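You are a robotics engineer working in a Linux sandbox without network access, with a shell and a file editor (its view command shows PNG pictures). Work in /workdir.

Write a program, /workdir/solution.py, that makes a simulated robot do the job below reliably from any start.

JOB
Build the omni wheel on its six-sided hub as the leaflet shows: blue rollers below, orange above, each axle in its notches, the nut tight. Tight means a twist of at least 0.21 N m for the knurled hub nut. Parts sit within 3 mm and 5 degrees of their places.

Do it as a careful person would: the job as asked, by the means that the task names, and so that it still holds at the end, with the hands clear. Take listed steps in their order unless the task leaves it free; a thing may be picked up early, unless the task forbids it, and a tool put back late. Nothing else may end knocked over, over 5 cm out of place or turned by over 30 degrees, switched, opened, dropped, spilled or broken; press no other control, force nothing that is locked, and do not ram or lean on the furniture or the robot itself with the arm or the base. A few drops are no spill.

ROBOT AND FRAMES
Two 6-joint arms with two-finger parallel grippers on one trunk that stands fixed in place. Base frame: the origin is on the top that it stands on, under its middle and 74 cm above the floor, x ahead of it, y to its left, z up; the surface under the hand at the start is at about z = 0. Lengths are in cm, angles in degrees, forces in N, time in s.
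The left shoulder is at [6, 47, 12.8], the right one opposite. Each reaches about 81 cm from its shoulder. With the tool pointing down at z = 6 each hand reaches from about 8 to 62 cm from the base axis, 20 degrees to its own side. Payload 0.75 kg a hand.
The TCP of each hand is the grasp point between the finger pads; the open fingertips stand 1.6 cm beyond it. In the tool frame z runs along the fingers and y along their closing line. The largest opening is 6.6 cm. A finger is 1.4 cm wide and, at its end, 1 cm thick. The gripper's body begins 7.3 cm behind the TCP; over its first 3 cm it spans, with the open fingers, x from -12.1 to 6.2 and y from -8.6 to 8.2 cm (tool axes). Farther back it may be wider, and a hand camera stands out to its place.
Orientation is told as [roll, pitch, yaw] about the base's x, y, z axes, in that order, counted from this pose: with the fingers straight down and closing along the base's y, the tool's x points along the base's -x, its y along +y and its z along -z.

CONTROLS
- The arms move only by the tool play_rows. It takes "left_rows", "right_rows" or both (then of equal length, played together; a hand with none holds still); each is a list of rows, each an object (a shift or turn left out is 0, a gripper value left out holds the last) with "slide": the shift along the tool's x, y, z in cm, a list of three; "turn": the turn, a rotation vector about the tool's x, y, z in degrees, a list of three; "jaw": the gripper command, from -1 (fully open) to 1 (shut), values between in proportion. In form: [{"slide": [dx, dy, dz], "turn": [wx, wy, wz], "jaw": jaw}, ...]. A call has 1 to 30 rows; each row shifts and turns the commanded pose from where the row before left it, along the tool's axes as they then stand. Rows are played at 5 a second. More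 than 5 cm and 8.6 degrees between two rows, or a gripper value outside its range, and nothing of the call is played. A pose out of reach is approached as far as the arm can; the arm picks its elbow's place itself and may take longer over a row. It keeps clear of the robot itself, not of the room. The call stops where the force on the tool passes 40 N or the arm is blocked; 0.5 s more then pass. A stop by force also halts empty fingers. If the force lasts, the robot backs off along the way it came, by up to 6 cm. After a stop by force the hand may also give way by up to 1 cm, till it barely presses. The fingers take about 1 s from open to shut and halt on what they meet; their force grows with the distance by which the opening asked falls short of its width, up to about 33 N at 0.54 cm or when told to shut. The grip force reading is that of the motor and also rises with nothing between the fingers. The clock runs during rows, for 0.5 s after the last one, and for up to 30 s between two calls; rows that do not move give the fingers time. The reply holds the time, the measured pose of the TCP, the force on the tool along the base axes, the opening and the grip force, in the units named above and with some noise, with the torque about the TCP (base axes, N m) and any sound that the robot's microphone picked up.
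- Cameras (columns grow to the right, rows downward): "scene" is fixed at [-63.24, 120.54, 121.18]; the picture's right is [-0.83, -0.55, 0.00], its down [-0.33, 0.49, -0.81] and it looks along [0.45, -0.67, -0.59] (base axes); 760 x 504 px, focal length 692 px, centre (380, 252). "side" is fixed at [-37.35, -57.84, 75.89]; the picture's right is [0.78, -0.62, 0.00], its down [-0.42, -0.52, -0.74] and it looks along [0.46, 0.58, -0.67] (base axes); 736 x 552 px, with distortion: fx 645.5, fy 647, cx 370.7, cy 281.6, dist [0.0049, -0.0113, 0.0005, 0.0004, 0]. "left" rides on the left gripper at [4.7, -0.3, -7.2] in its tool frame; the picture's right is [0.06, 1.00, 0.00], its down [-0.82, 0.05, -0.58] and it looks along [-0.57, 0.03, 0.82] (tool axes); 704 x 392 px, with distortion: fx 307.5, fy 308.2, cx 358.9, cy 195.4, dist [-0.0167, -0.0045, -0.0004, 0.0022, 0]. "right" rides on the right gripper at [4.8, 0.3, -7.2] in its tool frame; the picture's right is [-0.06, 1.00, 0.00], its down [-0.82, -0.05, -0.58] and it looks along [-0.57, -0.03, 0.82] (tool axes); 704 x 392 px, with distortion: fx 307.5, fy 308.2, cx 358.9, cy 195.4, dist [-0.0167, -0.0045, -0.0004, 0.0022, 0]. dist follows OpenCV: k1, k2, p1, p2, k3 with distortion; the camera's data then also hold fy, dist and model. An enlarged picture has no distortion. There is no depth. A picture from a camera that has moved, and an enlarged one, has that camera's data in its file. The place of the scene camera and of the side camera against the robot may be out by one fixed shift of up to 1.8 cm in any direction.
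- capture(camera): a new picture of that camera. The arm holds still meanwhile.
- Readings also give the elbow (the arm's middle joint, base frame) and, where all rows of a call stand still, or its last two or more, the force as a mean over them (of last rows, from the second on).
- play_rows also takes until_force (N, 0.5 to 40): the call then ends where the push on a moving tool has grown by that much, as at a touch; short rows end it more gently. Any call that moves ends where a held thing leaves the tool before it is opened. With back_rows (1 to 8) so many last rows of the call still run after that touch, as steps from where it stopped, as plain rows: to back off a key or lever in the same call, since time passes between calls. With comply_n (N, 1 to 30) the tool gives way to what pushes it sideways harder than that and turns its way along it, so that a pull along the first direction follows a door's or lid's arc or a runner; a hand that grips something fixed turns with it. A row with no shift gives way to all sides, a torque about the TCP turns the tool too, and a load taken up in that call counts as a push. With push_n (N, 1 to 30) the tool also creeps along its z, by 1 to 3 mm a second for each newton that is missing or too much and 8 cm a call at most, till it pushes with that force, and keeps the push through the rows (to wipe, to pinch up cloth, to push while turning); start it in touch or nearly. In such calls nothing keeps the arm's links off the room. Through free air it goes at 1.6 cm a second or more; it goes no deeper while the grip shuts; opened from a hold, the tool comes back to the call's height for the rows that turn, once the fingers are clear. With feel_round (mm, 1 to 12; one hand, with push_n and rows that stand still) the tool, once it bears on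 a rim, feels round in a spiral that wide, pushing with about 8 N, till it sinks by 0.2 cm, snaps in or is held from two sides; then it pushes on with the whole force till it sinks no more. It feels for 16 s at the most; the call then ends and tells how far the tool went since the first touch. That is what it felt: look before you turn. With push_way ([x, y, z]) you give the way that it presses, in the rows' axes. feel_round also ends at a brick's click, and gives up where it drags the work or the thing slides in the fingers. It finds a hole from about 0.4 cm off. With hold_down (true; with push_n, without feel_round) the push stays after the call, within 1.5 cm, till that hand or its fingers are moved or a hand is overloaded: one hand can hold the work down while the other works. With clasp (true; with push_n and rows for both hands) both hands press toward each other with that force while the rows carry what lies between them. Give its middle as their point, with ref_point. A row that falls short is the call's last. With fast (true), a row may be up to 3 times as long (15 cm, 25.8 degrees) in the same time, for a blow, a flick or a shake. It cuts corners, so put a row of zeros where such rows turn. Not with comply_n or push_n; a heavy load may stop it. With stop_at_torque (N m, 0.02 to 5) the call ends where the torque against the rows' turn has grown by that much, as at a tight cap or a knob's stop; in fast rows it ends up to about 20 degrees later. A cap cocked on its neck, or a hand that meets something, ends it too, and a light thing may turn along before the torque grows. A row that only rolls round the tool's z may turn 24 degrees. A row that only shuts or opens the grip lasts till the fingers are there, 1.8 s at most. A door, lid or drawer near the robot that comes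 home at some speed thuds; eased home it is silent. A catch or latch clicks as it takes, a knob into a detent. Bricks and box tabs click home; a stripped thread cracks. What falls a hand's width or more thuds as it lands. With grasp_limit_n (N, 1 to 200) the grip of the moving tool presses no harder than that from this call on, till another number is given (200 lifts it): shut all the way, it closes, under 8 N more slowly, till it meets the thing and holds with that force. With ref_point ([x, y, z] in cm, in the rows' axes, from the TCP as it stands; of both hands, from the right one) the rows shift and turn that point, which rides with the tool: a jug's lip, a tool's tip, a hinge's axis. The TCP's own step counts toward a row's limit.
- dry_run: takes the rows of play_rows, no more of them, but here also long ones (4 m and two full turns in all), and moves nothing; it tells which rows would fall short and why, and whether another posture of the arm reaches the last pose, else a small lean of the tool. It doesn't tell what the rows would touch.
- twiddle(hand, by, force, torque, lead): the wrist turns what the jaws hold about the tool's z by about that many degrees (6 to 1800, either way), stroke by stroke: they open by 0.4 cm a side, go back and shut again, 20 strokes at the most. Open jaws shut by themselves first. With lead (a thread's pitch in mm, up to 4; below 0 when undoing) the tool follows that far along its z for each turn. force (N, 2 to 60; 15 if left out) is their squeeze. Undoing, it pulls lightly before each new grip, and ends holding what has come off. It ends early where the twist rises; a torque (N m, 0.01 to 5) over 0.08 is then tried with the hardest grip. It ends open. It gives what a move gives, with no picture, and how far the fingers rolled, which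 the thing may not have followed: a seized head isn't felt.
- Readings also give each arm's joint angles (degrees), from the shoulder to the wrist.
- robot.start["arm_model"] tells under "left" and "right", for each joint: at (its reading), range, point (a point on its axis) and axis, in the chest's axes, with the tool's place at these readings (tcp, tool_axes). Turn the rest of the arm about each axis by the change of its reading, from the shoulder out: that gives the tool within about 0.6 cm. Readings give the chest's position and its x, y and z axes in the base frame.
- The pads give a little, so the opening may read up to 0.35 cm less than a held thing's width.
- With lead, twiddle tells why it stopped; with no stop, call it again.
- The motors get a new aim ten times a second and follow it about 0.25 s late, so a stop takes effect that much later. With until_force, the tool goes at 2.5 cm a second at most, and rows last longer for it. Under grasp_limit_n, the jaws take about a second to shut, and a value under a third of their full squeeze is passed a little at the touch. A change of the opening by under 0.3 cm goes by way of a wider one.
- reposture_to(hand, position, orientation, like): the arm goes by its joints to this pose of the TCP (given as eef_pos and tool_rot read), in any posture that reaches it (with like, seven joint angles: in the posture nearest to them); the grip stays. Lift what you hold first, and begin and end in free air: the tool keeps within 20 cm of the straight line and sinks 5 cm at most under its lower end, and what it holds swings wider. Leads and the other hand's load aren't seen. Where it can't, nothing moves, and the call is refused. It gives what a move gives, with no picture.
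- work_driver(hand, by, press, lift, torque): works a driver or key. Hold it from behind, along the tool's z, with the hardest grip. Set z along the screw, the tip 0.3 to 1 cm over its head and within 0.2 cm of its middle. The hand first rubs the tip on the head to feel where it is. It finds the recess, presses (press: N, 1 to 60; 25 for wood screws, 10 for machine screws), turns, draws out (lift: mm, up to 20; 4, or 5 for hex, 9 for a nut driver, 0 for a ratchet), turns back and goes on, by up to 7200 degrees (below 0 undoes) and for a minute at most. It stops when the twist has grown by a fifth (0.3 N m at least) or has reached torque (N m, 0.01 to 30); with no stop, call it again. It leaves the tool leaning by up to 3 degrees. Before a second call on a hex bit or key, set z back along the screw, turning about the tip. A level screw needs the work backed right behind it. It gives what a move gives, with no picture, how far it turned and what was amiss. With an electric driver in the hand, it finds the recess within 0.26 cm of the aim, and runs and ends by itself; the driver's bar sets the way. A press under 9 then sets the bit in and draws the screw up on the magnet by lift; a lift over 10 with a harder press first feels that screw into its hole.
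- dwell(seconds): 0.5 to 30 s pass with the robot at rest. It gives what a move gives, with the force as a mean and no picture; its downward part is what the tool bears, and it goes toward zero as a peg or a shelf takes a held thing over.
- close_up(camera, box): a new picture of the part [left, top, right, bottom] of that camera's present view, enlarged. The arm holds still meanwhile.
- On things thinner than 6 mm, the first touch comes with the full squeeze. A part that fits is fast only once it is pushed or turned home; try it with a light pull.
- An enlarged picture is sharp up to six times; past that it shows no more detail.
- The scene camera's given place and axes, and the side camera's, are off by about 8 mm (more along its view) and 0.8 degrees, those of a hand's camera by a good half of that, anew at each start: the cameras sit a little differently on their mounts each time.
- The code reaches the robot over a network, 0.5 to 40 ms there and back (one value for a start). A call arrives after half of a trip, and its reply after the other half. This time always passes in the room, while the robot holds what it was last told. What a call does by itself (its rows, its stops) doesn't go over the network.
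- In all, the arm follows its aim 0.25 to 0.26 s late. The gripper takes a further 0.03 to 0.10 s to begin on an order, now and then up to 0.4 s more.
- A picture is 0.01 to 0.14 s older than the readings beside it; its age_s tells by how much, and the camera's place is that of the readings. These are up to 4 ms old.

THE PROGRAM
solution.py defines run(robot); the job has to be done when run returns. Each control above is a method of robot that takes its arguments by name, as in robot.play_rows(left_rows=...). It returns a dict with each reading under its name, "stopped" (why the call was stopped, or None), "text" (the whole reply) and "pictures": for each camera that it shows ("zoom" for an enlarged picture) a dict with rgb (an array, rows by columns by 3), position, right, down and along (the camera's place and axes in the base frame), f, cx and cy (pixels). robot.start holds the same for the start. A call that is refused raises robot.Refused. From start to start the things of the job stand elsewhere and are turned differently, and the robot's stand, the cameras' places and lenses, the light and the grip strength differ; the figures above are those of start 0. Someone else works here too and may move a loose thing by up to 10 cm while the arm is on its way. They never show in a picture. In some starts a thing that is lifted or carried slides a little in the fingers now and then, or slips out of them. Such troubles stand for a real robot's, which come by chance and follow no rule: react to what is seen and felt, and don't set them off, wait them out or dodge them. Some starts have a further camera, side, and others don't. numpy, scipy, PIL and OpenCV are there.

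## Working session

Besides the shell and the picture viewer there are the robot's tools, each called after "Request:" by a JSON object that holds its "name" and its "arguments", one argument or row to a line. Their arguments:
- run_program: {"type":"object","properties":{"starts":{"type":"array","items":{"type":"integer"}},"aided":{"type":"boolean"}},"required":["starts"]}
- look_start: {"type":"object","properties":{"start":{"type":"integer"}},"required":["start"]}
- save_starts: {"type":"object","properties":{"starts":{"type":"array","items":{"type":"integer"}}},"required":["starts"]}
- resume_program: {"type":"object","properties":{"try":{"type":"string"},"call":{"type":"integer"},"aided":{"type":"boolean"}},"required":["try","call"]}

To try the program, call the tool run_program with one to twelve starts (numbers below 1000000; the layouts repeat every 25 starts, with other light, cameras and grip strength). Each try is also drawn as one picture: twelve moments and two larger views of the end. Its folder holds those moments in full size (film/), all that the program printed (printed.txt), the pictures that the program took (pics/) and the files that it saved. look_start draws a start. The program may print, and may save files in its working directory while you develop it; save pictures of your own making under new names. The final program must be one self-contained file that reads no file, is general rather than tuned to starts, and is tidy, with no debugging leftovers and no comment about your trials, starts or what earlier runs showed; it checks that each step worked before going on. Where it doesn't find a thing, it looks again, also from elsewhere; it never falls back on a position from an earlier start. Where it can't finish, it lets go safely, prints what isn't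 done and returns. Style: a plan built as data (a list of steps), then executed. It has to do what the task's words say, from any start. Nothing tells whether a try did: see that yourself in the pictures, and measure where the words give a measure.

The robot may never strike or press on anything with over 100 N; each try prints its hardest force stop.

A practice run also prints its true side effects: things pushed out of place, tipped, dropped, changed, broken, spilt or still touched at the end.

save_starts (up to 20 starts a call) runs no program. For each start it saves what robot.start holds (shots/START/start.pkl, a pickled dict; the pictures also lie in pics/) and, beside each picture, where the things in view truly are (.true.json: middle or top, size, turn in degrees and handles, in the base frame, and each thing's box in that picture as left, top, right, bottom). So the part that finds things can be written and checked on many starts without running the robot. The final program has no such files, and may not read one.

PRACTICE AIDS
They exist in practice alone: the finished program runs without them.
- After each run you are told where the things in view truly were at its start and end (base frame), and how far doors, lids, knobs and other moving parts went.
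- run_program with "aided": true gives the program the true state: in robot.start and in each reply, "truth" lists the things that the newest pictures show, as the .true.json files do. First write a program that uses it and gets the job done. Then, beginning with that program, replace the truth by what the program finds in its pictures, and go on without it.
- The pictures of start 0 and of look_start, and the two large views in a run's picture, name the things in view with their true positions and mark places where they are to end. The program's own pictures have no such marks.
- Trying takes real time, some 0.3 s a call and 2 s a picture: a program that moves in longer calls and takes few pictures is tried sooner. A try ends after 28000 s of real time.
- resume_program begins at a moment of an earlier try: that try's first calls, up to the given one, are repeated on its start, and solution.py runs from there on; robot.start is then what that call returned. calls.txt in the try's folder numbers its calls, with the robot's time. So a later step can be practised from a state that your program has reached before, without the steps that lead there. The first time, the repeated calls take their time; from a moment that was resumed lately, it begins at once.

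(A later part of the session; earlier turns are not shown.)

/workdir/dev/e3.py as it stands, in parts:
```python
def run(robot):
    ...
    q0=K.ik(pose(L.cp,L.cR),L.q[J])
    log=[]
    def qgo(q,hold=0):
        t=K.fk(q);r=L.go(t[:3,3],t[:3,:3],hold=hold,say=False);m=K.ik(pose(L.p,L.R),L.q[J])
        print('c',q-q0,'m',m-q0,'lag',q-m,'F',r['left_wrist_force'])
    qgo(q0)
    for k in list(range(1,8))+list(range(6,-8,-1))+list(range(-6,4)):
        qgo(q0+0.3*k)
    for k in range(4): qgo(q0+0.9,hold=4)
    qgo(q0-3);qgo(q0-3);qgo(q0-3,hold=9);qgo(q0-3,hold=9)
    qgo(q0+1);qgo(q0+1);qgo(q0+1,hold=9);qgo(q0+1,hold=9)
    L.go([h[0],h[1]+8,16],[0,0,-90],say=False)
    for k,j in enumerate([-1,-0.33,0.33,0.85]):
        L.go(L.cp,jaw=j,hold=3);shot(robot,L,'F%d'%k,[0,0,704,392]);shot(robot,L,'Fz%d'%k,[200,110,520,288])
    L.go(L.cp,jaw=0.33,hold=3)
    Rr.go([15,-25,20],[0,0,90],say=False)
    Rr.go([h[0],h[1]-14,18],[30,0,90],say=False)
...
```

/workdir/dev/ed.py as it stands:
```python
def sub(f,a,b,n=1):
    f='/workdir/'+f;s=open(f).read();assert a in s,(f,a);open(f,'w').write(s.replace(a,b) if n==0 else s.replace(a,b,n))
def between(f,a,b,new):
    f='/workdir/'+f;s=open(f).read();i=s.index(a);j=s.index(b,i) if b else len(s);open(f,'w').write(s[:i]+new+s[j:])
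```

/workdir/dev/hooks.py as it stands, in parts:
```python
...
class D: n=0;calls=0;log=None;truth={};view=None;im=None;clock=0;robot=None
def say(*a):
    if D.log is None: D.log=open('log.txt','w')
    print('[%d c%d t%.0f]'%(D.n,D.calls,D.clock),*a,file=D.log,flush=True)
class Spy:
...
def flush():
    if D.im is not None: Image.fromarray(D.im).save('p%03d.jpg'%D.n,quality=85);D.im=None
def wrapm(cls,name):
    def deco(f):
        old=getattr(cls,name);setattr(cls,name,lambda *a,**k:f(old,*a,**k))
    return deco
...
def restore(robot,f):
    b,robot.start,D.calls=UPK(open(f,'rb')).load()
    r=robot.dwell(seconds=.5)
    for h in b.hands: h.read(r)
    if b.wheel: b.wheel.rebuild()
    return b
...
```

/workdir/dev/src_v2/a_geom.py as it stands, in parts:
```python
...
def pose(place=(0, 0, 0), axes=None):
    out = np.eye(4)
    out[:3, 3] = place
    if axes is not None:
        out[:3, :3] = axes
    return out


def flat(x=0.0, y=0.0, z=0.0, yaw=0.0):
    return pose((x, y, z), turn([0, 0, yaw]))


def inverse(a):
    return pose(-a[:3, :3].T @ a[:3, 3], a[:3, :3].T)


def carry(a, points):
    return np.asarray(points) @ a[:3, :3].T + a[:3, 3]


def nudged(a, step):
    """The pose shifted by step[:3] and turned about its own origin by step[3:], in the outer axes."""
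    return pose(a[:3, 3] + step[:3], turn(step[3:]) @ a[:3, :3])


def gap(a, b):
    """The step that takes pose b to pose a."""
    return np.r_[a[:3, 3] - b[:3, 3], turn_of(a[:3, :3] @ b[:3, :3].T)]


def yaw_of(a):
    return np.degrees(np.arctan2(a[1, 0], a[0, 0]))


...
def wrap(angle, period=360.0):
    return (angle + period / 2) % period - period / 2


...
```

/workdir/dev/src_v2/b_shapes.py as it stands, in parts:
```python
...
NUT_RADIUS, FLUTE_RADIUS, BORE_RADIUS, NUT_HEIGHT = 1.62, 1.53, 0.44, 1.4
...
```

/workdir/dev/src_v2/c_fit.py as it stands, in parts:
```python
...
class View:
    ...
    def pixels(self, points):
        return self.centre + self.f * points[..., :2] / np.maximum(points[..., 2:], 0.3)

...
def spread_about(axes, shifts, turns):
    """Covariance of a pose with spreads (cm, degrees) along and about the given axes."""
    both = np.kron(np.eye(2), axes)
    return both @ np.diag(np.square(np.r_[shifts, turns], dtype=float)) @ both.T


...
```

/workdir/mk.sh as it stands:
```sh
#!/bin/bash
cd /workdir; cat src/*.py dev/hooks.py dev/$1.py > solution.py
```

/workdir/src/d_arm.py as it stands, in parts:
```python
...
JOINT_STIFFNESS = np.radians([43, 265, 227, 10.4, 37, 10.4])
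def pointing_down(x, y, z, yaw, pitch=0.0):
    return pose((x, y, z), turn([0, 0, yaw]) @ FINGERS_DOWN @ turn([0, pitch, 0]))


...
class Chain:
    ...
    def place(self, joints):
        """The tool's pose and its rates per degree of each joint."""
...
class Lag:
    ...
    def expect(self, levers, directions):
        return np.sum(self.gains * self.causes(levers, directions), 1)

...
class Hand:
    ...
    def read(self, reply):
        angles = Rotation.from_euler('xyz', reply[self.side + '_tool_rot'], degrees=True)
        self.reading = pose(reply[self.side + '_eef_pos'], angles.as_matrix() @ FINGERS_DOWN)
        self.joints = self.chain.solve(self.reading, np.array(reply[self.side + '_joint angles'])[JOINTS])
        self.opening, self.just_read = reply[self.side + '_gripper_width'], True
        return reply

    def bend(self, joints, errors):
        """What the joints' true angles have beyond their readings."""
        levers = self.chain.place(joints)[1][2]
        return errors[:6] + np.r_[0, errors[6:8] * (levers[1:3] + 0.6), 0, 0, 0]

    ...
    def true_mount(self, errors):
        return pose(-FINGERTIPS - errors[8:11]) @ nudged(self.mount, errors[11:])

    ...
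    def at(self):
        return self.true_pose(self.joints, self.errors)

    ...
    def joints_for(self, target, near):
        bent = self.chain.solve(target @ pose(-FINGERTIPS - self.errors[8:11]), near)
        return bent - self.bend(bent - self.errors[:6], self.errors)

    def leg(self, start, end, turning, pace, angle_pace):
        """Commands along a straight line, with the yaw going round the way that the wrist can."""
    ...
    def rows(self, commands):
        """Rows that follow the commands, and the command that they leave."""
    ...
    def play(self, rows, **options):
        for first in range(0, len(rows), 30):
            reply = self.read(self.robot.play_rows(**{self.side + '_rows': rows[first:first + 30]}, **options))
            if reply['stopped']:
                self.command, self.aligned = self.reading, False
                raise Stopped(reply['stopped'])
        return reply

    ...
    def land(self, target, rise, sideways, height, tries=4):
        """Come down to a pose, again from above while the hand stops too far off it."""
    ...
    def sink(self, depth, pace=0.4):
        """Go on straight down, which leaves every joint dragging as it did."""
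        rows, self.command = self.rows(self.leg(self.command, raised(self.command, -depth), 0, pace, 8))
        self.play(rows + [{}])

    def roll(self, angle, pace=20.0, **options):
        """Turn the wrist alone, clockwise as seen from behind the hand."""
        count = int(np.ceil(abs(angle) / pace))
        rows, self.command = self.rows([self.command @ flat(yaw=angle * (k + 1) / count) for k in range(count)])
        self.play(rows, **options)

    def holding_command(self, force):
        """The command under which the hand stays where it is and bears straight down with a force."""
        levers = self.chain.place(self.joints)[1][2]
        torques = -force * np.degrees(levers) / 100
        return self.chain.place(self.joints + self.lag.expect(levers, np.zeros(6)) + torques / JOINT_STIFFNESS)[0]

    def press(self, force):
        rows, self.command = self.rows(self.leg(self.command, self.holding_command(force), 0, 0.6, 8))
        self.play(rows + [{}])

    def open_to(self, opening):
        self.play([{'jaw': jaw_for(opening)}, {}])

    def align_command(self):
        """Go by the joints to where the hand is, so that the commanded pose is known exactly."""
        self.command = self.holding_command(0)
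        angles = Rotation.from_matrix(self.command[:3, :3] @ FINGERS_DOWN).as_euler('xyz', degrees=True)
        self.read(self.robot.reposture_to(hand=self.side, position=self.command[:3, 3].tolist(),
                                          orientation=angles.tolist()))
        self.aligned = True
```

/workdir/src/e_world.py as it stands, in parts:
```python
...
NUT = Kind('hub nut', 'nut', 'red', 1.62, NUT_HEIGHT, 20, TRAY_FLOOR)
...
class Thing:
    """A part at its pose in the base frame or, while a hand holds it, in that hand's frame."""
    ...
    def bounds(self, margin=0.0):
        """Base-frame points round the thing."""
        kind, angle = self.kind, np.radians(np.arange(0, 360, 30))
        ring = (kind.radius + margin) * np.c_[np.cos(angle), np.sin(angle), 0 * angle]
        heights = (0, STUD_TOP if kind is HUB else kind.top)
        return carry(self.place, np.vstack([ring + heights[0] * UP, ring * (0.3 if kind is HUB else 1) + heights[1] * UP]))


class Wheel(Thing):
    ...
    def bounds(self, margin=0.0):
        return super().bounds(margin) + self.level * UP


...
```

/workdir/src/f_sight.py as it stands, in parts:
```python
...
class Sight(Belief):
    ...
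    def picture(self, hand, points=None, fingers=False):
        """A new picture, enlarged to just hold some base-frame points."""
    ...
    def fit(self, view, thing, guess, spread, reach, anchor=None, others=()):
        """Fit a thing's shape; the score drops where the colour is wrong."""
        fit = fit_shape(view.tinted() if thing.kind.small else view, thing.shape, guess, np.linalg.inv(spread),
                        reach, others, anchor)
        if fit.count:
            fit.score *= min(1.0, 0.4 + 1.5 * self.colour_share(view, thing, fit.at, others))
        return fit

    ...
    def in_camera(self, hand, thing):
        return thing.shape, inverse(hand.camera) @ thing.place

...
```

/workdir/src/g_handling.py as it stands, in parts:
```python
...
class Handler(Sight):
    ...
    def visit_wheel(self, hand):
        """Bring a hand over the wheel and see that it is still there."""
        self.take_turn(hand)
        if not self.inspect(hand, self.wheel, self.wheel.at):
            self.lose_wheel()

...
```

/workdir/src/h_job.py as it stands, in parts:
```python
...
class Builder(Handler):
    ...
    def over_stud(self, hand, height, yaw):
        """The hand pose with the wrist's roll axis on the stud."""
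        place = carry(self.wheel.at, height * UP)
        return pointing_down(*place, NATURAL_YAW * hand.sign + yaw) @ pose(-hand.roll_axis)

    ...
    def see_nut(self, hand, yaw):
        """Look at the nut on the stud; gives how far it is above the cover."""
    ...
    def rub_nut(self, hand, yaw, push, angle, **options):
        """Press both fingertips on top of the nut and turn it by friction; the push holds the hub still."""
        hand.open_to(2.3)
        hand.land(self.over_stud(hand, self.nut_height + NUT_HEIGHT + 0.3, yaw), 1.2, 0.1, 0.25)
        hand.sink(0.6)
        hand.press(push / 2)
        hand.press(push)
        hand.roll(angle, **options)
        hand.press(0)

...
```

View /workdir/runs/032_start13/film.png

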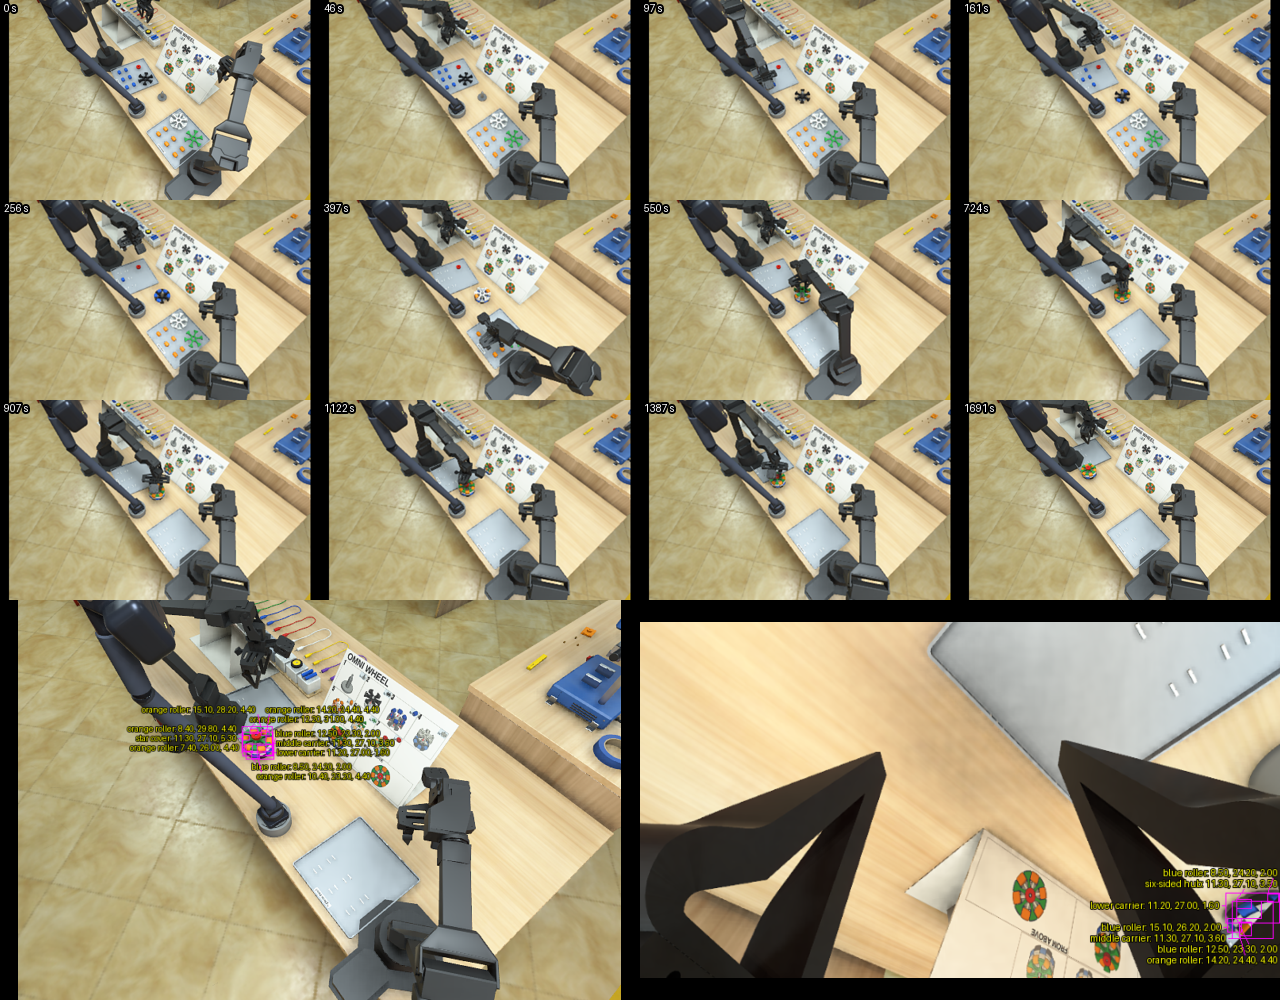

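```bash
cd /workdir; cat > dev/e18.py <<'E'
def probe(b,h,tag):
    r=h.read(b.robot.dwell(seconds=.5));w=b.wheel
    view=b.picture(h,w.bounds(.8));at=b.in_camera(h,w)[1]
    if getattr(b,'last',None) is not None: at=b.last
    best=None
    for yaw in (0,-5,-10,5,10):
        g=at@flat(yaw=yaw)
        f=b.fit(view,w,g,spread_about(g[:3,:3],[.5,.5,.3],[3,3,5]),.4,others=[(NUT.shape,g@flat(z=b.nut_height))])
        if best is None or f.score>best.score: best=f
    f=best;b.last=f.at;ih=h.true_mount(h.errors)@f.at;top=carry(ih,[0,0,7.06])
    n=max((b.fit(view,Thing(NUT,pose(),None),f.at@flat(z=b.nut_height,yaw=s),spread_about(at[:3,:3],[.05,.05,.1],[1,1,5]),.15) for s in(0,5,10,15)),key=lambda f:f.score)
    rd=inverse(h.at)@w.at
    for p in D.view.pixels(carry(f.at,f.rows[:,:3])): cv2.circle(D.im,tuple(np.round(p).astype(int)),0,(255,0,255),-1)
    say('NOTE',tag,'s%.2f'%f.score,'top',top,'slope',np.degrees(ih[:2,2]),'yaw %.1f'%yaw_of(ih),'nut %.1f'%wrap(yaw_of(inverse(f.at)@n.at),20),'| read top',carry(rd,[0,0,7.06]),np.degrees(rd[:2,2]),'%.1f'%yaw_of(rd),'F',r['left_wrist_force'],'M',r['left_moment'])
def run(robot):
    D.robot=robot=Spy(robot);b=restore(robot,'/workdir/runs/032_start13/state0731.pkl');h=b.hands[0]
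    b.visit_wheel(h)
    for rep in range(2):
        b.see_nut(h,40);b.last=None
        h.open_to(2.3);h.land(b.over_stud(h,b.nut_height+NUT_HEIGHT+.3,40),1.2,.1,.25);probe(b,h,'hover')
        h.sink(.6);probe(b,h,'touch');h.press(16);probe(b,h,'16');h.press(33);probe(b,h,'33')
        for k in range(5):
            h.roll(10,pace=2.7);b.last=b.last;probe(b,h,'roll%d'%k)
        h.press(0)
    flush()
E
./mk.sh e18
```

```text
(no output)
```

Request:
{"name": "resume_program", "arguments": {
  "try": "032_start13",
  "call": 731,
  "aided": true
}}

```text
start 13: the program ran to its end; ended at 869 s after 66 calls; force stops 0; side effects: omni nut is still touched; picture: runs/033_start13/film.png
truly, at the start (base frame, cm): six-sided hub middle [17.7, -1.1, 3.5], turned -99.0 degrees; lower carrier middle [17.4, 16.7, 1.2], turned -100.0 degrees; middle carrier middle [14.8, -20.1, 1.6], turned -90.0 degrees; star cover middle [14.9, -32.7, 0.8], turned -90.0 degrees; blue roller middle [6.2, 31.7, 1.5], turned -100.0 degrees; blue roller middle [5.0, 24.8, 1.5], turned -100.0 degrees; blue roller middle [3.8, 17.9, 1.5], turned -100.0 degrees; blue roller middle [10.9, 30.8, 1.5], turned -100.0 degrees; blue roller middle [9.7, 23.9, 1.5], turned -100.0 degrees; blue roller middle [8.5, 17.0, 1.5], turned -100.0 degrees; orange roller middle [1.2, -19.5, 1.5], turned -90.0 degrees; orange roller middle [1.2, -26.5, 1.5], turned -90.0 degrees; orange roller middle [1.3, -33.5, 1.5], turned -90.0 degrees; orange roller middle [6.0, -19.4, 1.5], turned -90.0 degrees; orange roller middle [6.0, -26.4, 1.5], turned -90.0 degrees; orange roller middle [6.1, -33.4, 1.5], turned -90.0 degrees
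truly, at the end (base frame, cm): six-sided hub middle [17.2, -0.3, 3.5], turned -126.0 degrees; lower carrier middle [17.2, -0.3, 1.6], turned -125.0 degrees; middle carrier middle [17.1, -0.3, 3.6], turned -126.0 degrees; star cover middle [17.1, -0.3, 5.3], turned -126.0 degrees; blue roller middle [13.2, 0.0, 2.0], turned -95.0 degrees; blue roller middle [14.9, -3.6, 2.0], turned -35.0 degrees; blue roller middle [21.2, -0.6, 2.0], turned -95.0 degrees; blue roller middle [19.5, 3.0, 2.0], turned -35.0 degrees; blue roller middle [15.5, 3.3, 2.0], turned -156.0 degrees; blue roller middle [18.8, -3.9, 2.0], turned -154.0 degrees; orange roller middle [17.5, 3.6, 4.4], turned 174.0 degrees; orange roller middle [20.8, 1.3, 4.4], turned -66.0 degrees; orange roller middle [16.8, -4.3, 4.4], turned 173.0 degrees; orange roller middle [20.4, -2.7, 4.4], turned -126.0 degrees; orange roller middle [13.8, 2.0, 4.4], turned -126.0 degrees; orange roller middle [13.5, -1.9, 4.4], turned -66.0 degrees
```

```bash
cd /workdir; grep -E "NOTE|NUT|!!" runs/033*/log.txt | cut -d']' -f2- | cut -c1-210
```

```text
 NUT left 0.021 wheel yaw -40.9 [0.89 0.99 0.99 0.99 0.99]
 NOTE hover s0.88 top [-0.07 -0.04  0.22] slope [0.15 0.25] yaw 171.3 nut -9.8 | read top [-0.06 -0.03  0.24] [0.09 0.19] 171.3 F [0.5, -1.6, 0.8] M [0.06, 0.03, -0.05]
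 NOTE touch s0.88 top [-0.09 -0.03 -0.03] slope [-0.01  0.14] yaw 171.3 nut -9.5 | read top [-0.1   0.   -0.01] [-0.01  0.17] 171.2 F [1.3, -0.5, 8.4] M [-0.01, 0.11, -0.06]
 NOTE 16 s0.90 top [-0.09 -0.07 -0.02] slope [-0.46  0.41] yaw 171.1 nut -9.6 | read top [-0.08 -0.04 -0.  ] [-0.41  0.57] 171.0 F [-0.9, -4.1, 14.8] M [-0.11, 0.19, -0.01]
 NOTE 33 s0.91 top [-0.08 -0.05  0.  ] slope [-1.12  1.42] yaw 170.7 nut -9.6 | read top [-0.06 -0.02  0.01] [-1.11  1.55] 170.4 F [-1.6, -3.2, 32.3] M [-0.22, 0.39, 0.01]
 NOTE roll0 s0.89 top [-0.04 -0.05  0.01] slope [-0.91  1.73] yaw 161.4 nut 3.1 | read top [-0.03 -0.05  0.01] [-1.02  1.82] 160.7 F [-2.6, -1.0, 28.0] M [-0.28, 0.31, 0.16]
 NOTE roll1 s0.88 top [ 0.1  -0.02  0.02] slope [-1.09  1.83] yaw 151.7 nut -1.2 | read top [ 0.09 -0.03  0.  ] [-0.94  2.  ] 150.6 F [-1.2, -3.3, 27.5] M [-0.28, 0.29, 0.16]
 NOTE roll2 s0.88 top [ 0.2  -0.01  0.01] slope [-0.69  1.94] yaw 143.7 nut -5.4 | read top [0.1  0.03 0.02] [-0.62  2.15] 140.5 F [-1.7, -4.7, 29.2] M [-0.18, 0.3, 0.19]
 NOTE roll3 s0.89 top [0.35 0.01 0.01] slope [-0.37  2.05] yaw 137.3 nut -5.5 | read top [ 0.13  0.13 -0.01] [-0.2   2.18] 130.5 F [-2.2, -4.1, 30.1] M [-0.09, 0.27, 0.13]
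 NOTE roll4 s0.88 top [0.5  0.01 0.01] slope [0.15 2.01] yaw 130.4 nut -5.9 | read top [0.2  0.24 0.  ] [0.12 2.08] 120.4 F [-1.7, -3.9, 26.6] M [-0.06, 0.21, 0.18]
 NUT left 0.020 wheel yaw -51.1 [0.89 0.89 1.   1.   1.   1.  ]
 NOTE hover s0.89 top [-0.05  0.03  0.39] slope [0.08 0.09] yaw -178.8 nut -5.9 | read top [-0.08  0.06  0.4 ] [0.05 0.  ] -178.8 F [1.2, -6.6, 0.1] M [0.07, 0.06, 0.02]
 NOTE touch s0.87 top [-0.02  0.07  0.14] slope [-0.24  0.03] yaw -178.9 nut -6.0 | read top [-0.03  0.06  0.15] [-0.35 -0.11] -178.8 F [1.9, -6.0, -0.3] M [0.06, 0.03, 0.03]
 NOTE 16 s0.88 top [-0.07 -0.07 -0.02] slope [-0.38  0.59] yaw -179.1 nut -6.0 | read top [-0.08 -0.06 -0.02] [-0.44  0.48] -179.1 F [-1.9, 0.8, 11.1] M [-0.17, 0.09, 0.01]
 NOTE 33 s0.90 top [-0.05 -0.08  0.  ] slope [-1.12  1.63] yaw -179.6 nut -6.1 | read top [-0.04 -0.05 -0.01] [-1.14  1.67] -179.8 F [-0.9, -3.6, 32.4] M [-0.18, 0.41, 0.01]
 NOTE roll0 s0.90 top [ 0.19 -0.05  0.  ] slope [-1.42  1.72] yaw 171.1 nut -6.0 | read top [ 0.17 -0.05 -0.01] [-1.54  1.74] 170.5 F [-2.0, -3.2, 26.8] M [-0.3, 0.29, 0.24]
 NOTE roll1 s0.90 top [ 0.34 -0.03  0.01] slope [-1.1   2.01] yaw 164.5 nut -5.9 | read top [ 0.16  0.04 -0.  ] [-1.16  2.02] 160.3 F [-2.1, -3.2, 27.0] M [-0.23, 0.32, 0.15]
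 NOTE roll2 s0.87 top [ 0.5  -0.01  0.01] slope [-0.79  2.13] yaw 158.1 nut -6.2 | read top [0.17 0.14 0.02] [-0.85  2.08] 150.3 F [-1.8, -5.5, 28.0] M [-0.12, 0.31, 0.16]
 NOTE roll3 s0.88 top [ 0.66 -0.02  0.01] slope [-0.53  1.8 ] yaw 151.3 nut -6.2 | read top [0.25 0.25 0.01] [-0.51  2.01] 140.2 F [-2.4, -5.5, 27.8] M [-0.07, 0.28, 0.17]
 NOTE roll4 s0.87 top [ 0.84 -0.04  0.01] slope [-0.13  1.72] yaw 143.6 nut -6.2 | read top [0.38 0.35 0.  ] [-0.18  2.02] 130.0 F [-3.2, -6.0, 26.3] M [-0.06, 0.26, 0.17]
```

```bash
cd /workdir; python - <<'E'
import sys; sys.path.insert(0,'dev')
from ed import *
between('src/d_arm.py','    def holding_command','    def open_to','''    def holding_command(self, joints, force):
        """The command under which the arm stays at these joint angles and bears straight down with a force."""
        levers = self.chain.place(joints)[1][2]
        torques = -force * np.degrees(self.chain.place(joints + self.bend(joints, self.errors))[1][2]) / 100
        return self.chain.place(joints + self.lag.expect(levers, np.zeros(6)) + torques / JOINT_STIFFNESS)[0]

    def press(self, force):
        """Bear down where the hand is, keeping it upright so that both fingers share the force."""
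        bias = np.zeros(6)
        for share in (0.5, 1, 1, 1, 1, 1) if force > 10 else (1,):
            upright = pointing_down(*self.at[:3, 3], yaw_of(self.at) - 180)
            command = self.holding_command(self.joints_for(nudged(upright, bias), self.joints), share * force)
            rows, self.command = self.rows(self.leg(self.command, command, 0, 0.6, 8))
            self.play(rows + [{}])
            lean = gap(upright, self.at) * [0, 0, 0, 1, 1, 0]
            if share == 1 and np.linalg.norm(lean) < 0.35:
                break
            bias += lean

''')
sub('src/d_arm.py',"self.command = self.holding_command(0)","self.command = self.holding_command(self.joints, 0)")
sub('src/h_job.py',"        hand.press(push / 2)\n","")
sub('dev/e18.py',"h.press(16);probe(b,h,'16');h.press(33);probe(b,h,'33')","D.pl=1;h.press(33);D.pl=0;probe(b,h,'33')")
sub('dev/e18.py',"for k in range(5):","for k in range(4):")
sub('dev/e18.py',"def run(","""@wrapm(Hand,'play')
def _(old,h,*a,**k):
    r=old(h,*a,**k)
    if getattr(D,'pl',0): say('NOTE  play',np.degrees(h.at[:2,2]),h.at[:3,3],'F',r['left_wrist_force'],'M',r['left_moment'])
    return r
def run(""")
E
./mk.sh e18
```

```text
(no output)
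```

Request:
{"name": "resume_program", "arguments": {
  "try": "032_start13",
  "call": 731
}}

```text
start 13: the program ran to its end; ended at 857 s after 56 calls; force stops 0; side effects: omni nut is still touched; picture: runs/034_start13/film.png
truly, at the start (base frame, cm): six-sided hub middle [17.7, -1.1, 3.5], turned -99.0 degrees; lower carrier middle [17.4, 16.7, 1.2], turned -100.0 degrees; middle carrier middle [14.8, -20.1, 1.6], turned -90.0 degrees; star cover middle [14.9, -32.7, 0.8], turned -90.0 degrees; blue roller middle [6.2, 31.7, 1.5], turned -100.0 degrees; blue roller middle [5.0, 24.8, 1.5], turned -100.0 degrees; blue roller middle [3.8, 17.9, 1.5], turned -100.0 degrees; blue roller middle [10.9, 30.8, 1.5], turned -100.0 degrees; blue roller middle [9.7, 23.9, 1.5], turned -100.0 degrees; blue roller middle [8.5, 17.0, 1.5], turned -100.0 degrees; orange roller middle [1.2, -19.5, 1.5], turned -90.0 degrees; orange roller middle [1.2, -26.5, 1.5], turned -90.0 degrees; orange roller middle [1.3, -33.5, 1.5], turned -90.0 degrees; orange roller middle [6.0, -19.4, 1.5], turned -90.0 degrees; orange roller middle [6.0, -26.4, 1.5], turned -90.0 degrees; orange roller middle [6.1, -33.4, 1.5], turned -90.0 degrees
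truly, at the end (base frame, cm): six-sided hub middle [17.6, -1.0, 3.5], turned -121.0 degrees; lower carrier middle [17.6, -1.0, 1.6], turned -120.0 degrees; middle carrier middle [17.6, -1.0, 3.6], turned -121.0 degrees; star cover middle [17.6, -1.0, 5.3], turned -121.0 degrees; blue roller middle [13.6, -1.0, 2.0], turned -90.0 degrees; blue roller middle [15.7, -4.4, 2.0], turned -30.0 degrees; blue roller middle [21.6, -1.0, 2.0], turned -90.0 degrees; blue roller middle [19.7, 2.5, 2.0], turned -30.0 degrees; blue roller middle [15.6, 2.5, 2.0], turned -151.0 degrees; blue roller middle [19.6, -4.5, 2.0], turned -150.0 degrees; orange roller middle [17.6, 3.0, 4.4], turned 179.0 degrees; orange roller middle [21.1, 0.9, 4.4], turned -61.0 degrees; orange roller middle [17.6, -5.0, 4.4], turned 179.0 degrees; orange roller middle [21.0, -3.1, 4.4], turned -121.0 degrees; orange roller middle [14.2, 1.0, 4.4], turned -121.0 degrees; orange roller middle [14.1, -2.9, 4.4], turned -61.0 degrees
```

```bash
cd /workdir; grep -E "NOTE|NUT|!!" runs/034*/log.txt | cut -d']' -f2- | sed -E 's/\| read top.* F/F/' | cut -c1-210
```

```text
 NUT left 0.020 wheel yaw -40.9 [0.89 0.56 0.97 0.97 0.97]
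 NOTE hover s0.89 top [-0.08 -0.06  0.25] slope [0.19 0.29] yaw 171.0 nut -9.5 F [1.5, -1.2, 2.3] M [0.08, 0.03, -0.04]
 NOTE touch s0.88 top [-0.04 -0.01 -0.04] slope [-0.05  0.06] yaw 171.0 nut -9.6 F [1.2, -0.8, 8.5] M [0.0, 0.15, -0.02]
 NOTE  play [0.07 0.02] [19.   -0.64  7.01] F [-0.3, -0.4, 15.4] M [-0.13, 0.13, -0.03]
 NOTE  play [ 0.05 -0.12] [19.01 -0.64  6.99] F [1.9, -5.5, 33.4] M [0.02, -0.04, -0.03]
 NOTE 33 s0.90 top [-0.04 -0.03 -0.05] slope [-0.09 -0.02] yaw 171.0 nut -9.6 F [1.8, -6.2, 32.7] M [0.09, -0.07, -0.02]
 NOTE roll0 s0.91 top [-0.05 -0.02 -0.04] slope [0.02 0.12] yaw 161.9 nut 1.5 F [-0.7, -1.3, 29.5] M [-0.09, -0.07, 0.14]
 NOTE roll1 s0.90 top [-0.06 -0.02 -0.03] slope [-0.12  0.04] yaw 152.4 nut -8.0 F [-0.5, -0.5, 29.6] M [-0.07, -0.07, 0.23]
 NOTE roll2 s0.90 top [-0.06 -0.01 -0.03] slope [0.08 0.09] yaw 148.4 nut 8.2 F [0.3, -0.7, 30.0] M [-0.02, -0.18, 0.32]
 NOTE roll3 s0.90 top [-0.06 -0.01 -0.03] slope [0.11 0.06] yaw 146.7 nut 6.4 F [-1.3, -0.6, 31.0] M [-0.03, -0.2, 0.28]
 NUT left 0.027 wheel yaw -56.1 [0.86 0.86 0.98 0.98 0.98 0.97]
 NOTE hover s0.88 top [-0.04  0.04  0.29] slope [0.11 0.54] yaw -173.8 nut 6.6 F [1.1, -1.4, 2.3] M [0.03, 0.02, 0.04]
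 NOTE touch s0.87 top [-0.07  0.05 -0.05] slope [0.07 0.42] yaw -173.8 nut 6.4 F [0.6, 1.1, 6.5] M [0.04, 0.08, 0.03]
 NOTE  play [ 0.18 -0.28] [18.92 -0.52  7.02] F [1.9, -3.0, 14.8] M [0.0, -0.19, -0.04]
 NOTE  play [ 0.13 -0.07] [18.92 -0.5   7.  ] F [-0.8, 0.4, 25.6] M [-0.15, -0.23, -0.03]
 NOTE 33 s0.88 top [-0.07  0.05 -0.05] slope [-0.    0.42] yaw -173.9 nut 6.2 F [-0.3, 0.9, 24.8] M [-0.1, -0.23, -0.01]
 NOTE roll0 s0.89 top [-0.04  0.03 -0.05] slope [0.11 0.43] yaw 176.9 nut 6.2 F [-0.9, -1.2, 28.2] M [-0.05, -0.27, 0.18]
 NOTE roll1 s0.91 top [-0.    0.02 -0.04] slope [0.2  0.49] yaw 168.0 nut 6.1 F [-0.3, -1.0, 28.6] M [-0.09, -0.27, 0.18]
 NOTE roll2 s0.91 top [-0.01  0.   -0.03] slope [0.27 0.38] yaw 158.8 nut 6.0 F [0.6, -0.7, 29.0] M [-0.05, -0.29, 0.18]
 NOTE roll3 s0.91 top [-0.01  0.01 -0.03] slope [0.19 0.17] yaw 150.5 nut 5.8 F [-0.1, -1.9, 29.9] M [-0.12, -0.33, 0.17]
```

```bash
cd /workdir && ls && cat mk.sh && wc -l src/*.py && cat src/d_arm.py
```

```text
dev
lg.sh
mk.sh
mont.py
pics
runs
shots
solution.py
src
start0
tri.py
v
#!/bin/bash
cd /workdir; cat src/*.py dev/hooks.py dev/$1.py > solution.py
   71 src/a_geom.py
  219 src/b_shapes.py
  184 src/c_fit.py
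  281 src/d_arm.py
  150 src/e_world.py
  198 src/f_sight.py
  337 src/g_handling.py
  307 src/h_job.py
   71 src/i_plan.py
 1818 total


# ---------------------------------------------------------------- arms

class Trouble(Exception):
    """Something did not go as planned; the step may be tried again."""


class Stopped(Trouble):
    """The robot ended a move early."""


class OutOfReach(Trouble):
    """A hand cannot get to where it is wanted."""


JOINTS = [0, 1, 3, 4, 5, 6]
FINGERS_DOWN = np.diag([-1.0, 1.0, -1.0])
FINGERTIPS = np.array([0.0, 0.0, 1.72])
FULL_OPENING = 6.6
# degrees that planned poses keep from each joint's lower and upper end; a stretched elbow steers badly
JOINT_MARGINS = np.array([[4, -4], [4, -4], [24, -4], [4, -4], [4, -4], [4, -4]])
# N m per degree that a joint is held off its command
JOINT_STIFFNESS = np.radians([43, 265, 227, 10.4, 37, 10.4])


def pointing_down(x, y, z, yaw, pitch=0.0):
    return pose((x, y, z), turn([0, 0, yaw]) @ FINGERS_DOWN @ turn([0, pitch, 0]))


def jaw_for(opening):
    return float(np.clip(1 - 2 * opening / FULL_OPENING, -1, 1))


class Chain:
    """An arm's kinematics as the robot tells them."""

    def __init__(self, start, side):
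        model = start['arm_model'][side]
        chest = pose(start['chest position'], np.array(start['chest axes']).T)
        self.rest = np.array(model['at'])[JOINTS]
        self.ranges = np.array(model['range'])[JOINTS]
        self.points = carry(chest, np.array(model['point'])[JOINTS])
        self.axes = unit(np.array(model['axis'])[JOINTS]) @ chest[:3, :3].T
        self.tool = chest @ pose(model['tcp'], Rotation.from_matrix(np.array(model['tool_axes']).T).as_matrix())

    def place(self, joints):
        """The tool's pose and its rates per degree of each joint."""
        at, points, axes = np.eye(4), [], []
        for point, axis, angle in zip(self.points, self.axes, joints - self.rest):
            points.append(carry(at, point))
            axes.append(at[:3, :3] @ axis)
            spin = turn(axis * angle)
            at = at @ pose(point - spin @ point, spin)
        at = at @ self.tool
        return at, np.hstack([np.radians(np.cross(axes, at[:3, 3] - points)), axes]).T

    def solve(self, target, near):
        joints = np.array(near, float)
        at, rates = self.place(joints)
        joints[5] += wrap(yaw_of(target) - yaw_of(at)) * np.sign(rates[5, 5])
        for _ in range(40):
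            at, rates = self.place(joints)
            miss = gap(target, at)
            if np.abs(miss).max() < 1e-4:
                joints[5] = wrap(joints[5])
                return joints
            step = np.linalg.lstsq(rates, miss, rcond=None)[0]
            joints += step * min(1, 12 / np.abs(step).max())
        raise OutOfReach('a pose is out of reach')


class Lag:
    """Learns how far each soft joint comes to rest behind its command, from its load and last direction."""

    def __init__(self):
        self.gains = np.array([[0, 1, 0.2, 0], [0, 1, 0.3, 0.38], [0, 1, 0.2, 0.2],
                               [0, 1, 0.08, 0], [0, 1, 0.08, 0], [0, 1, 0.2, 0]])
        self.spreads = np.tile(np.diag(np.square([0.15, 0.25, 0.1, 0.1])), (6, 1, 1))

    @staticmethod
    def causes(levers, directions):
        return np.c_[np.ones(6), levers, directions, directions * np.abs(levers)]

    def expect(self, levers, directions):
        return np.sum(self.gains * self.causes(levers, directions), 1)

    def learn(self, levers, directions, lags):
        for k in np.flatnonzero(np.abs(directions) == 1):
            causes = self.causes(levers, directions)[k]
            self.spreads[k] += np.diag(np.square([0.03, 0.02, 0.01, 0.01]))
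            shared = self.spreads[k] @ causes
            gain = shared / (causes @ shared + 0.13 ** 2)
            self.gains[k] += gain * np.clip(lags[k] - self.gains[k] @ causes, -0.6, 0.6)
            self.spreads[k] -= np.outer(gain, shared)


class Hand:
    """One arm. Its poses are those of the point between the fingertips, corrected for the arm's errors."""
    # joint offsets, sag of shoulder and elbow, fingertips and camera on the tool
    ERROR_SPREADS = np.r_[1, 1, 1, 1.5, 2.5, 2.5, 1, 1, 0.15, 0.1, 0.15, 0.5, 0.4, 0.5, 0.5, 0.5, 0.5]

    def __init__(self, robot, side, slot):
        self.robot, self.side, self.slot = robot, side, slot
        self.sign = 1 if side == 'left' else -1
        self.chain, self.lag = Chain(robot.start, side), Lag()
        self.errors = np.zeros(len(self.ERROR_SPREADS))
        self.read(robot.start)
        self.command, self.aligned, self.joints_at_look = self.reading, False, self.joints
        self.calibrated, self.load, self.width = False, None, 0.0
        self.mount = inverse(self.reading) @ camera_pose(robot.start['pictures'][side])

    def read(self, reply):
        angles = Rotation.from_euler('xyz', reply[self.side + '_tool_rot'], degrees=True)
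        self.reading = pose(reply[self.side + '_eef_pos'], angles.as_matrix() @ FINGERS_DOWN)
        self.joints = self.chain.solve(self.reading, np.array(reply[self.side + '_joint angles'])[JOINTS])
        self.opening, self.just_read = reply[self.side + '_gripper_width'], True
        return reply

    def bend(self, joints, errors):
        """What the joints' true angles have beyond their readings."""
        levers = self.chain.place(joints)[1][2]
        return errors[:6] + np.r_[0, errors[6:8] * (levers[1:3] + 0.6), 0, 0, 0]

    def true_pose(self, joints, errors):
        return self.chain.place(joints + self.bend(joints, errors))[0] @ pose(FINGERTIPS + errors[8:11])

    def true_mount(self, errors):
        return pose(-FINGERTIPS - errors[8:11]) @ nudged(self.mount, errors[11:])

    @property
    def at(self):
        return self.true_pose(self.joints, self.errors)

    @property
    def camera(self):
        return self.at @ self.true_mount(self.errors)

    @property
    def roll_axis(self):
        """Where the wrist's roll axis passes the fingertips, in their frame."""
        return -(FINGERTIPS + self.errors[8:11]) * [1, 1, 0]

    @property
    def has_lost_load(self):
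        return self.opening < 0.6 * self.width

    def joints_for(self, target, near):
        bent = self.chain.solve(target @ pose(-FINGERTIPS - self.errors[8:11]), near)
        return bent - self.bend(bent - self.errors[:6], self.errors)

    def leg(self, start, end, turning, pace, angle_pace):
        """Commands along a straight line, with the yaw going round the way that the wrist can."""
        yaw = turning + wrap(yaw_of(end) - yaw_of(start) - turning)
        lean = turn_of(turn([0, 0, -yaw]) @ end[:3, :3] @ start[:3, :3].T)
        shift = end[:3, 3] - start[:3, 3]
        count = int(max(np.linalg.norm(shift) / pace, (abs(yaw) + np.linalg.norm(lean)) / angle_pace)) + 1
        return [pose(start[:3, 3] + s * shift, turn([0, 0, s * yaw]) @ turn(s * lean) @ start[:3, :3])
                for s in np.arange(1, count + 1) / count]

    def route(self, targets, paces, angle_pace=8.0, pause=False):
        """Commands through the targets, and the joints' directions on the last leg."""
        commands, joints = [self.command], self.joints
        for target, pace in zip(targets, paces):
            before, joints = joints, self.joints_for(target, joints)
            if np.any(joints < self.chain.ranges[:, 0]) or np.any(joints > self.chain.ranges[:, 1]):
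                raise OutOfReach('a joint would be at its end')
            rates = self.chain.place(joints)[1]
            directions = np.clip((joints - before) / 0.1, -1, 1)
            lags = self.lag.expect(rates[2], directions)
            if len(commands) == 1:
                present = self.chain.solve(self.command, before) - before
                short = np.abs(joints - before) < 0.8
                further = np.where(directions * (lags - present) > 0, np.abs(directions), 0)
                lags = np.where(short, present + further * (lags - present), lags)
            commands += self.leg(commands[-1], self.chain.place(joints + lags)[0],
                                 rates[5] @ (joints - before), pace, angle_pace)
            commands += commands[-1:] if pause else []
        return commands[1:], directions

    def rows(self, commands):
        """Rows that follow the commands, and the command that they leave."""
        rows, at = [], self.command
        for command in commands:
            step = inverse(at) @ command
            slide, spin = np.round(step[:3, 3], 2), np.round(turn_of(step[:3, :3]), 1)
            rows.append({'slide': slide.tolist(), 'turn': spin.tolist()})
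            at = at @ pose(slide, turn(spin))
        return rows, at

    def is_easy(self, target):
        try:
            joints = self.joints_for(target, self.joints)
        except OutOfReach:
            return False
        low, high = (self.chain.ranges + JOINT_MARGINS).T
        return np.all((low < joints) & (joints < high))

    def can_reach(self, targets):
        if not all(self.is_easy(target) for target in targets[::-1]):
            return False
        rows = self.rows(self.route(targets, [40.0] * len(targets), 50.0)[0])[0]
        return len(rows) <= 30 and 'fall short' not in self.robot.dry_run(**{self.side + '_rows': rows})['text']

    def above(self, at, height):
        """An easy pose at a height over another: turned as that is, or else upright and drawn in or out."""
        upright = pointing_down(*at[:2, 3], height, yaw_of(at) - 180)
        inward = 3 * unit((self.chain.points[0] - at[:3, 3]) * [1, 1, 0])
        poses = [raised(at, height - at[2, 3]), upright, pose(inward) @ upright, pose(-inward) @ upright]
        return next(filter(self.is_easy, poses), upright)

    def play(self, rows, **options):
        for first in range(0, len(rows), 30):
            reply = self.read(self.robot.play_rows(**{self.side + '_rows': rows[first:first + 30]}, **options))
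            if reply['stopped']:
                self.command, self.aligned = self.reading, False
                raise Stopped(reply['stopped'])
        return reply

    def move(self, *targets, pace=4.0, last_pace=0.8, opening=None, free=True):
        """Go through the targets, pausing at each."""
        commands, directions = self.route(targets, [pace] * (len(targets) - 1) + [last_pace], pause=True)
        rows, self.command = self.rows(commands)
        if opening is not None:
            rows[0]['jaw'] = jaw_for(opening)
        self.play(rows)
        if free or np.linalg.norm((self.at - targets[-1])[:3, 3]) < 0.3:
            lags = self.chain.solve(self.command, self.joints) - self.joints
            self.lag.learn(self.chain.place(self.joints)[1][2], directions, lags)

    def land(self, target, rise, sideways, height, tries=4):
        """Come down to a pose, again from above while the hand stops too far off it."""
        for attempt in range(tries):
            if attempt:
                self.move(raised(target, rise))
            self.move(target, free=False)
            miss = gap(self.at, target)
            if np.hypot(*miss[:2]) < sideways * (1 + 0.2 * attempt) and abs(miss[2]) < height:
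                return True
        return False

    def sink(self, depth, pace=0.4):
        """Go on straight down, which leaves every joint dragging as it did."""
        rows, self.command = self.rows(self.leg(self.command, raised(self.command, -depth), 0, pace, 8))
        self.play(rows + [{}])

    def roll(self, angle, pace=20.0, **options):
        """Turn the wrist alone, clockwise as seen from behind the hand."""
        count = int(np.ceil(abs(angle) / pace))
        rows, self.command = self.rows([self.command @ flat(yaw=angle * (k + 1) / count) for k in range(count)])
        self.play(rows, **options)

    def holding_command(self, joints, force):
        """The command under which the arm stays at these joint angles and bears straight down with a force."""
        levers = self.chain.place(joints)[1][2]
        torques = -force * np.degrees(self.chain.place(joints + self.bend(joints, self.errors))[1][2]) / 100
        return self.chain.place(joints + self.lag.expect(levers, np.zeros(6)) + torques / JOINT_STIFFNESS)[0]

    def press(self, force):
        """Bear down where the hand is, keeping it upright so that both fingers share the force."""
        bias = np.zeros(6)
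        for share in (0.5, 1, 1, 1, 1, 1) if force > 10 else (1,):
            upright = pointing_down(*self.at[:3, 3], yaw_of(self.at) - 180)
            command = self.holding_command(self.joints_for(nudged(upright, bias), self.joints), share * force)
            rows, self.command = self.rows(self.leg(self.command, command, 0, 0.6, 8))
            self.play(rows + [{}])
            lean = gap(upright, self.at) * [0, 0, 0, 1, 1, 0]
            if share == 1 and np.linalg.norm(lean) < 0.35:
                break
            bias += lean

    def open_to(self, opening):
        self.play([{'jaw': jaw_for(opening)}, {}])

    def align_command(self):
        """Go by the joints to where the hand is, so that the commanded pose is known exactly."""
        self.command = self.holding_command(self.joints, 0)
        angles = Rotation.from_matrix(self.command[:3, :3] @ FINGERS_DOWN).as_euler('xyz', degrees=True)
        self.read(self.robot.reposture_to(hand=self.side, position=self.command[:3, 3].tolist(),
                                          orientation=angles.tolist()))
        self.aligned = True
```

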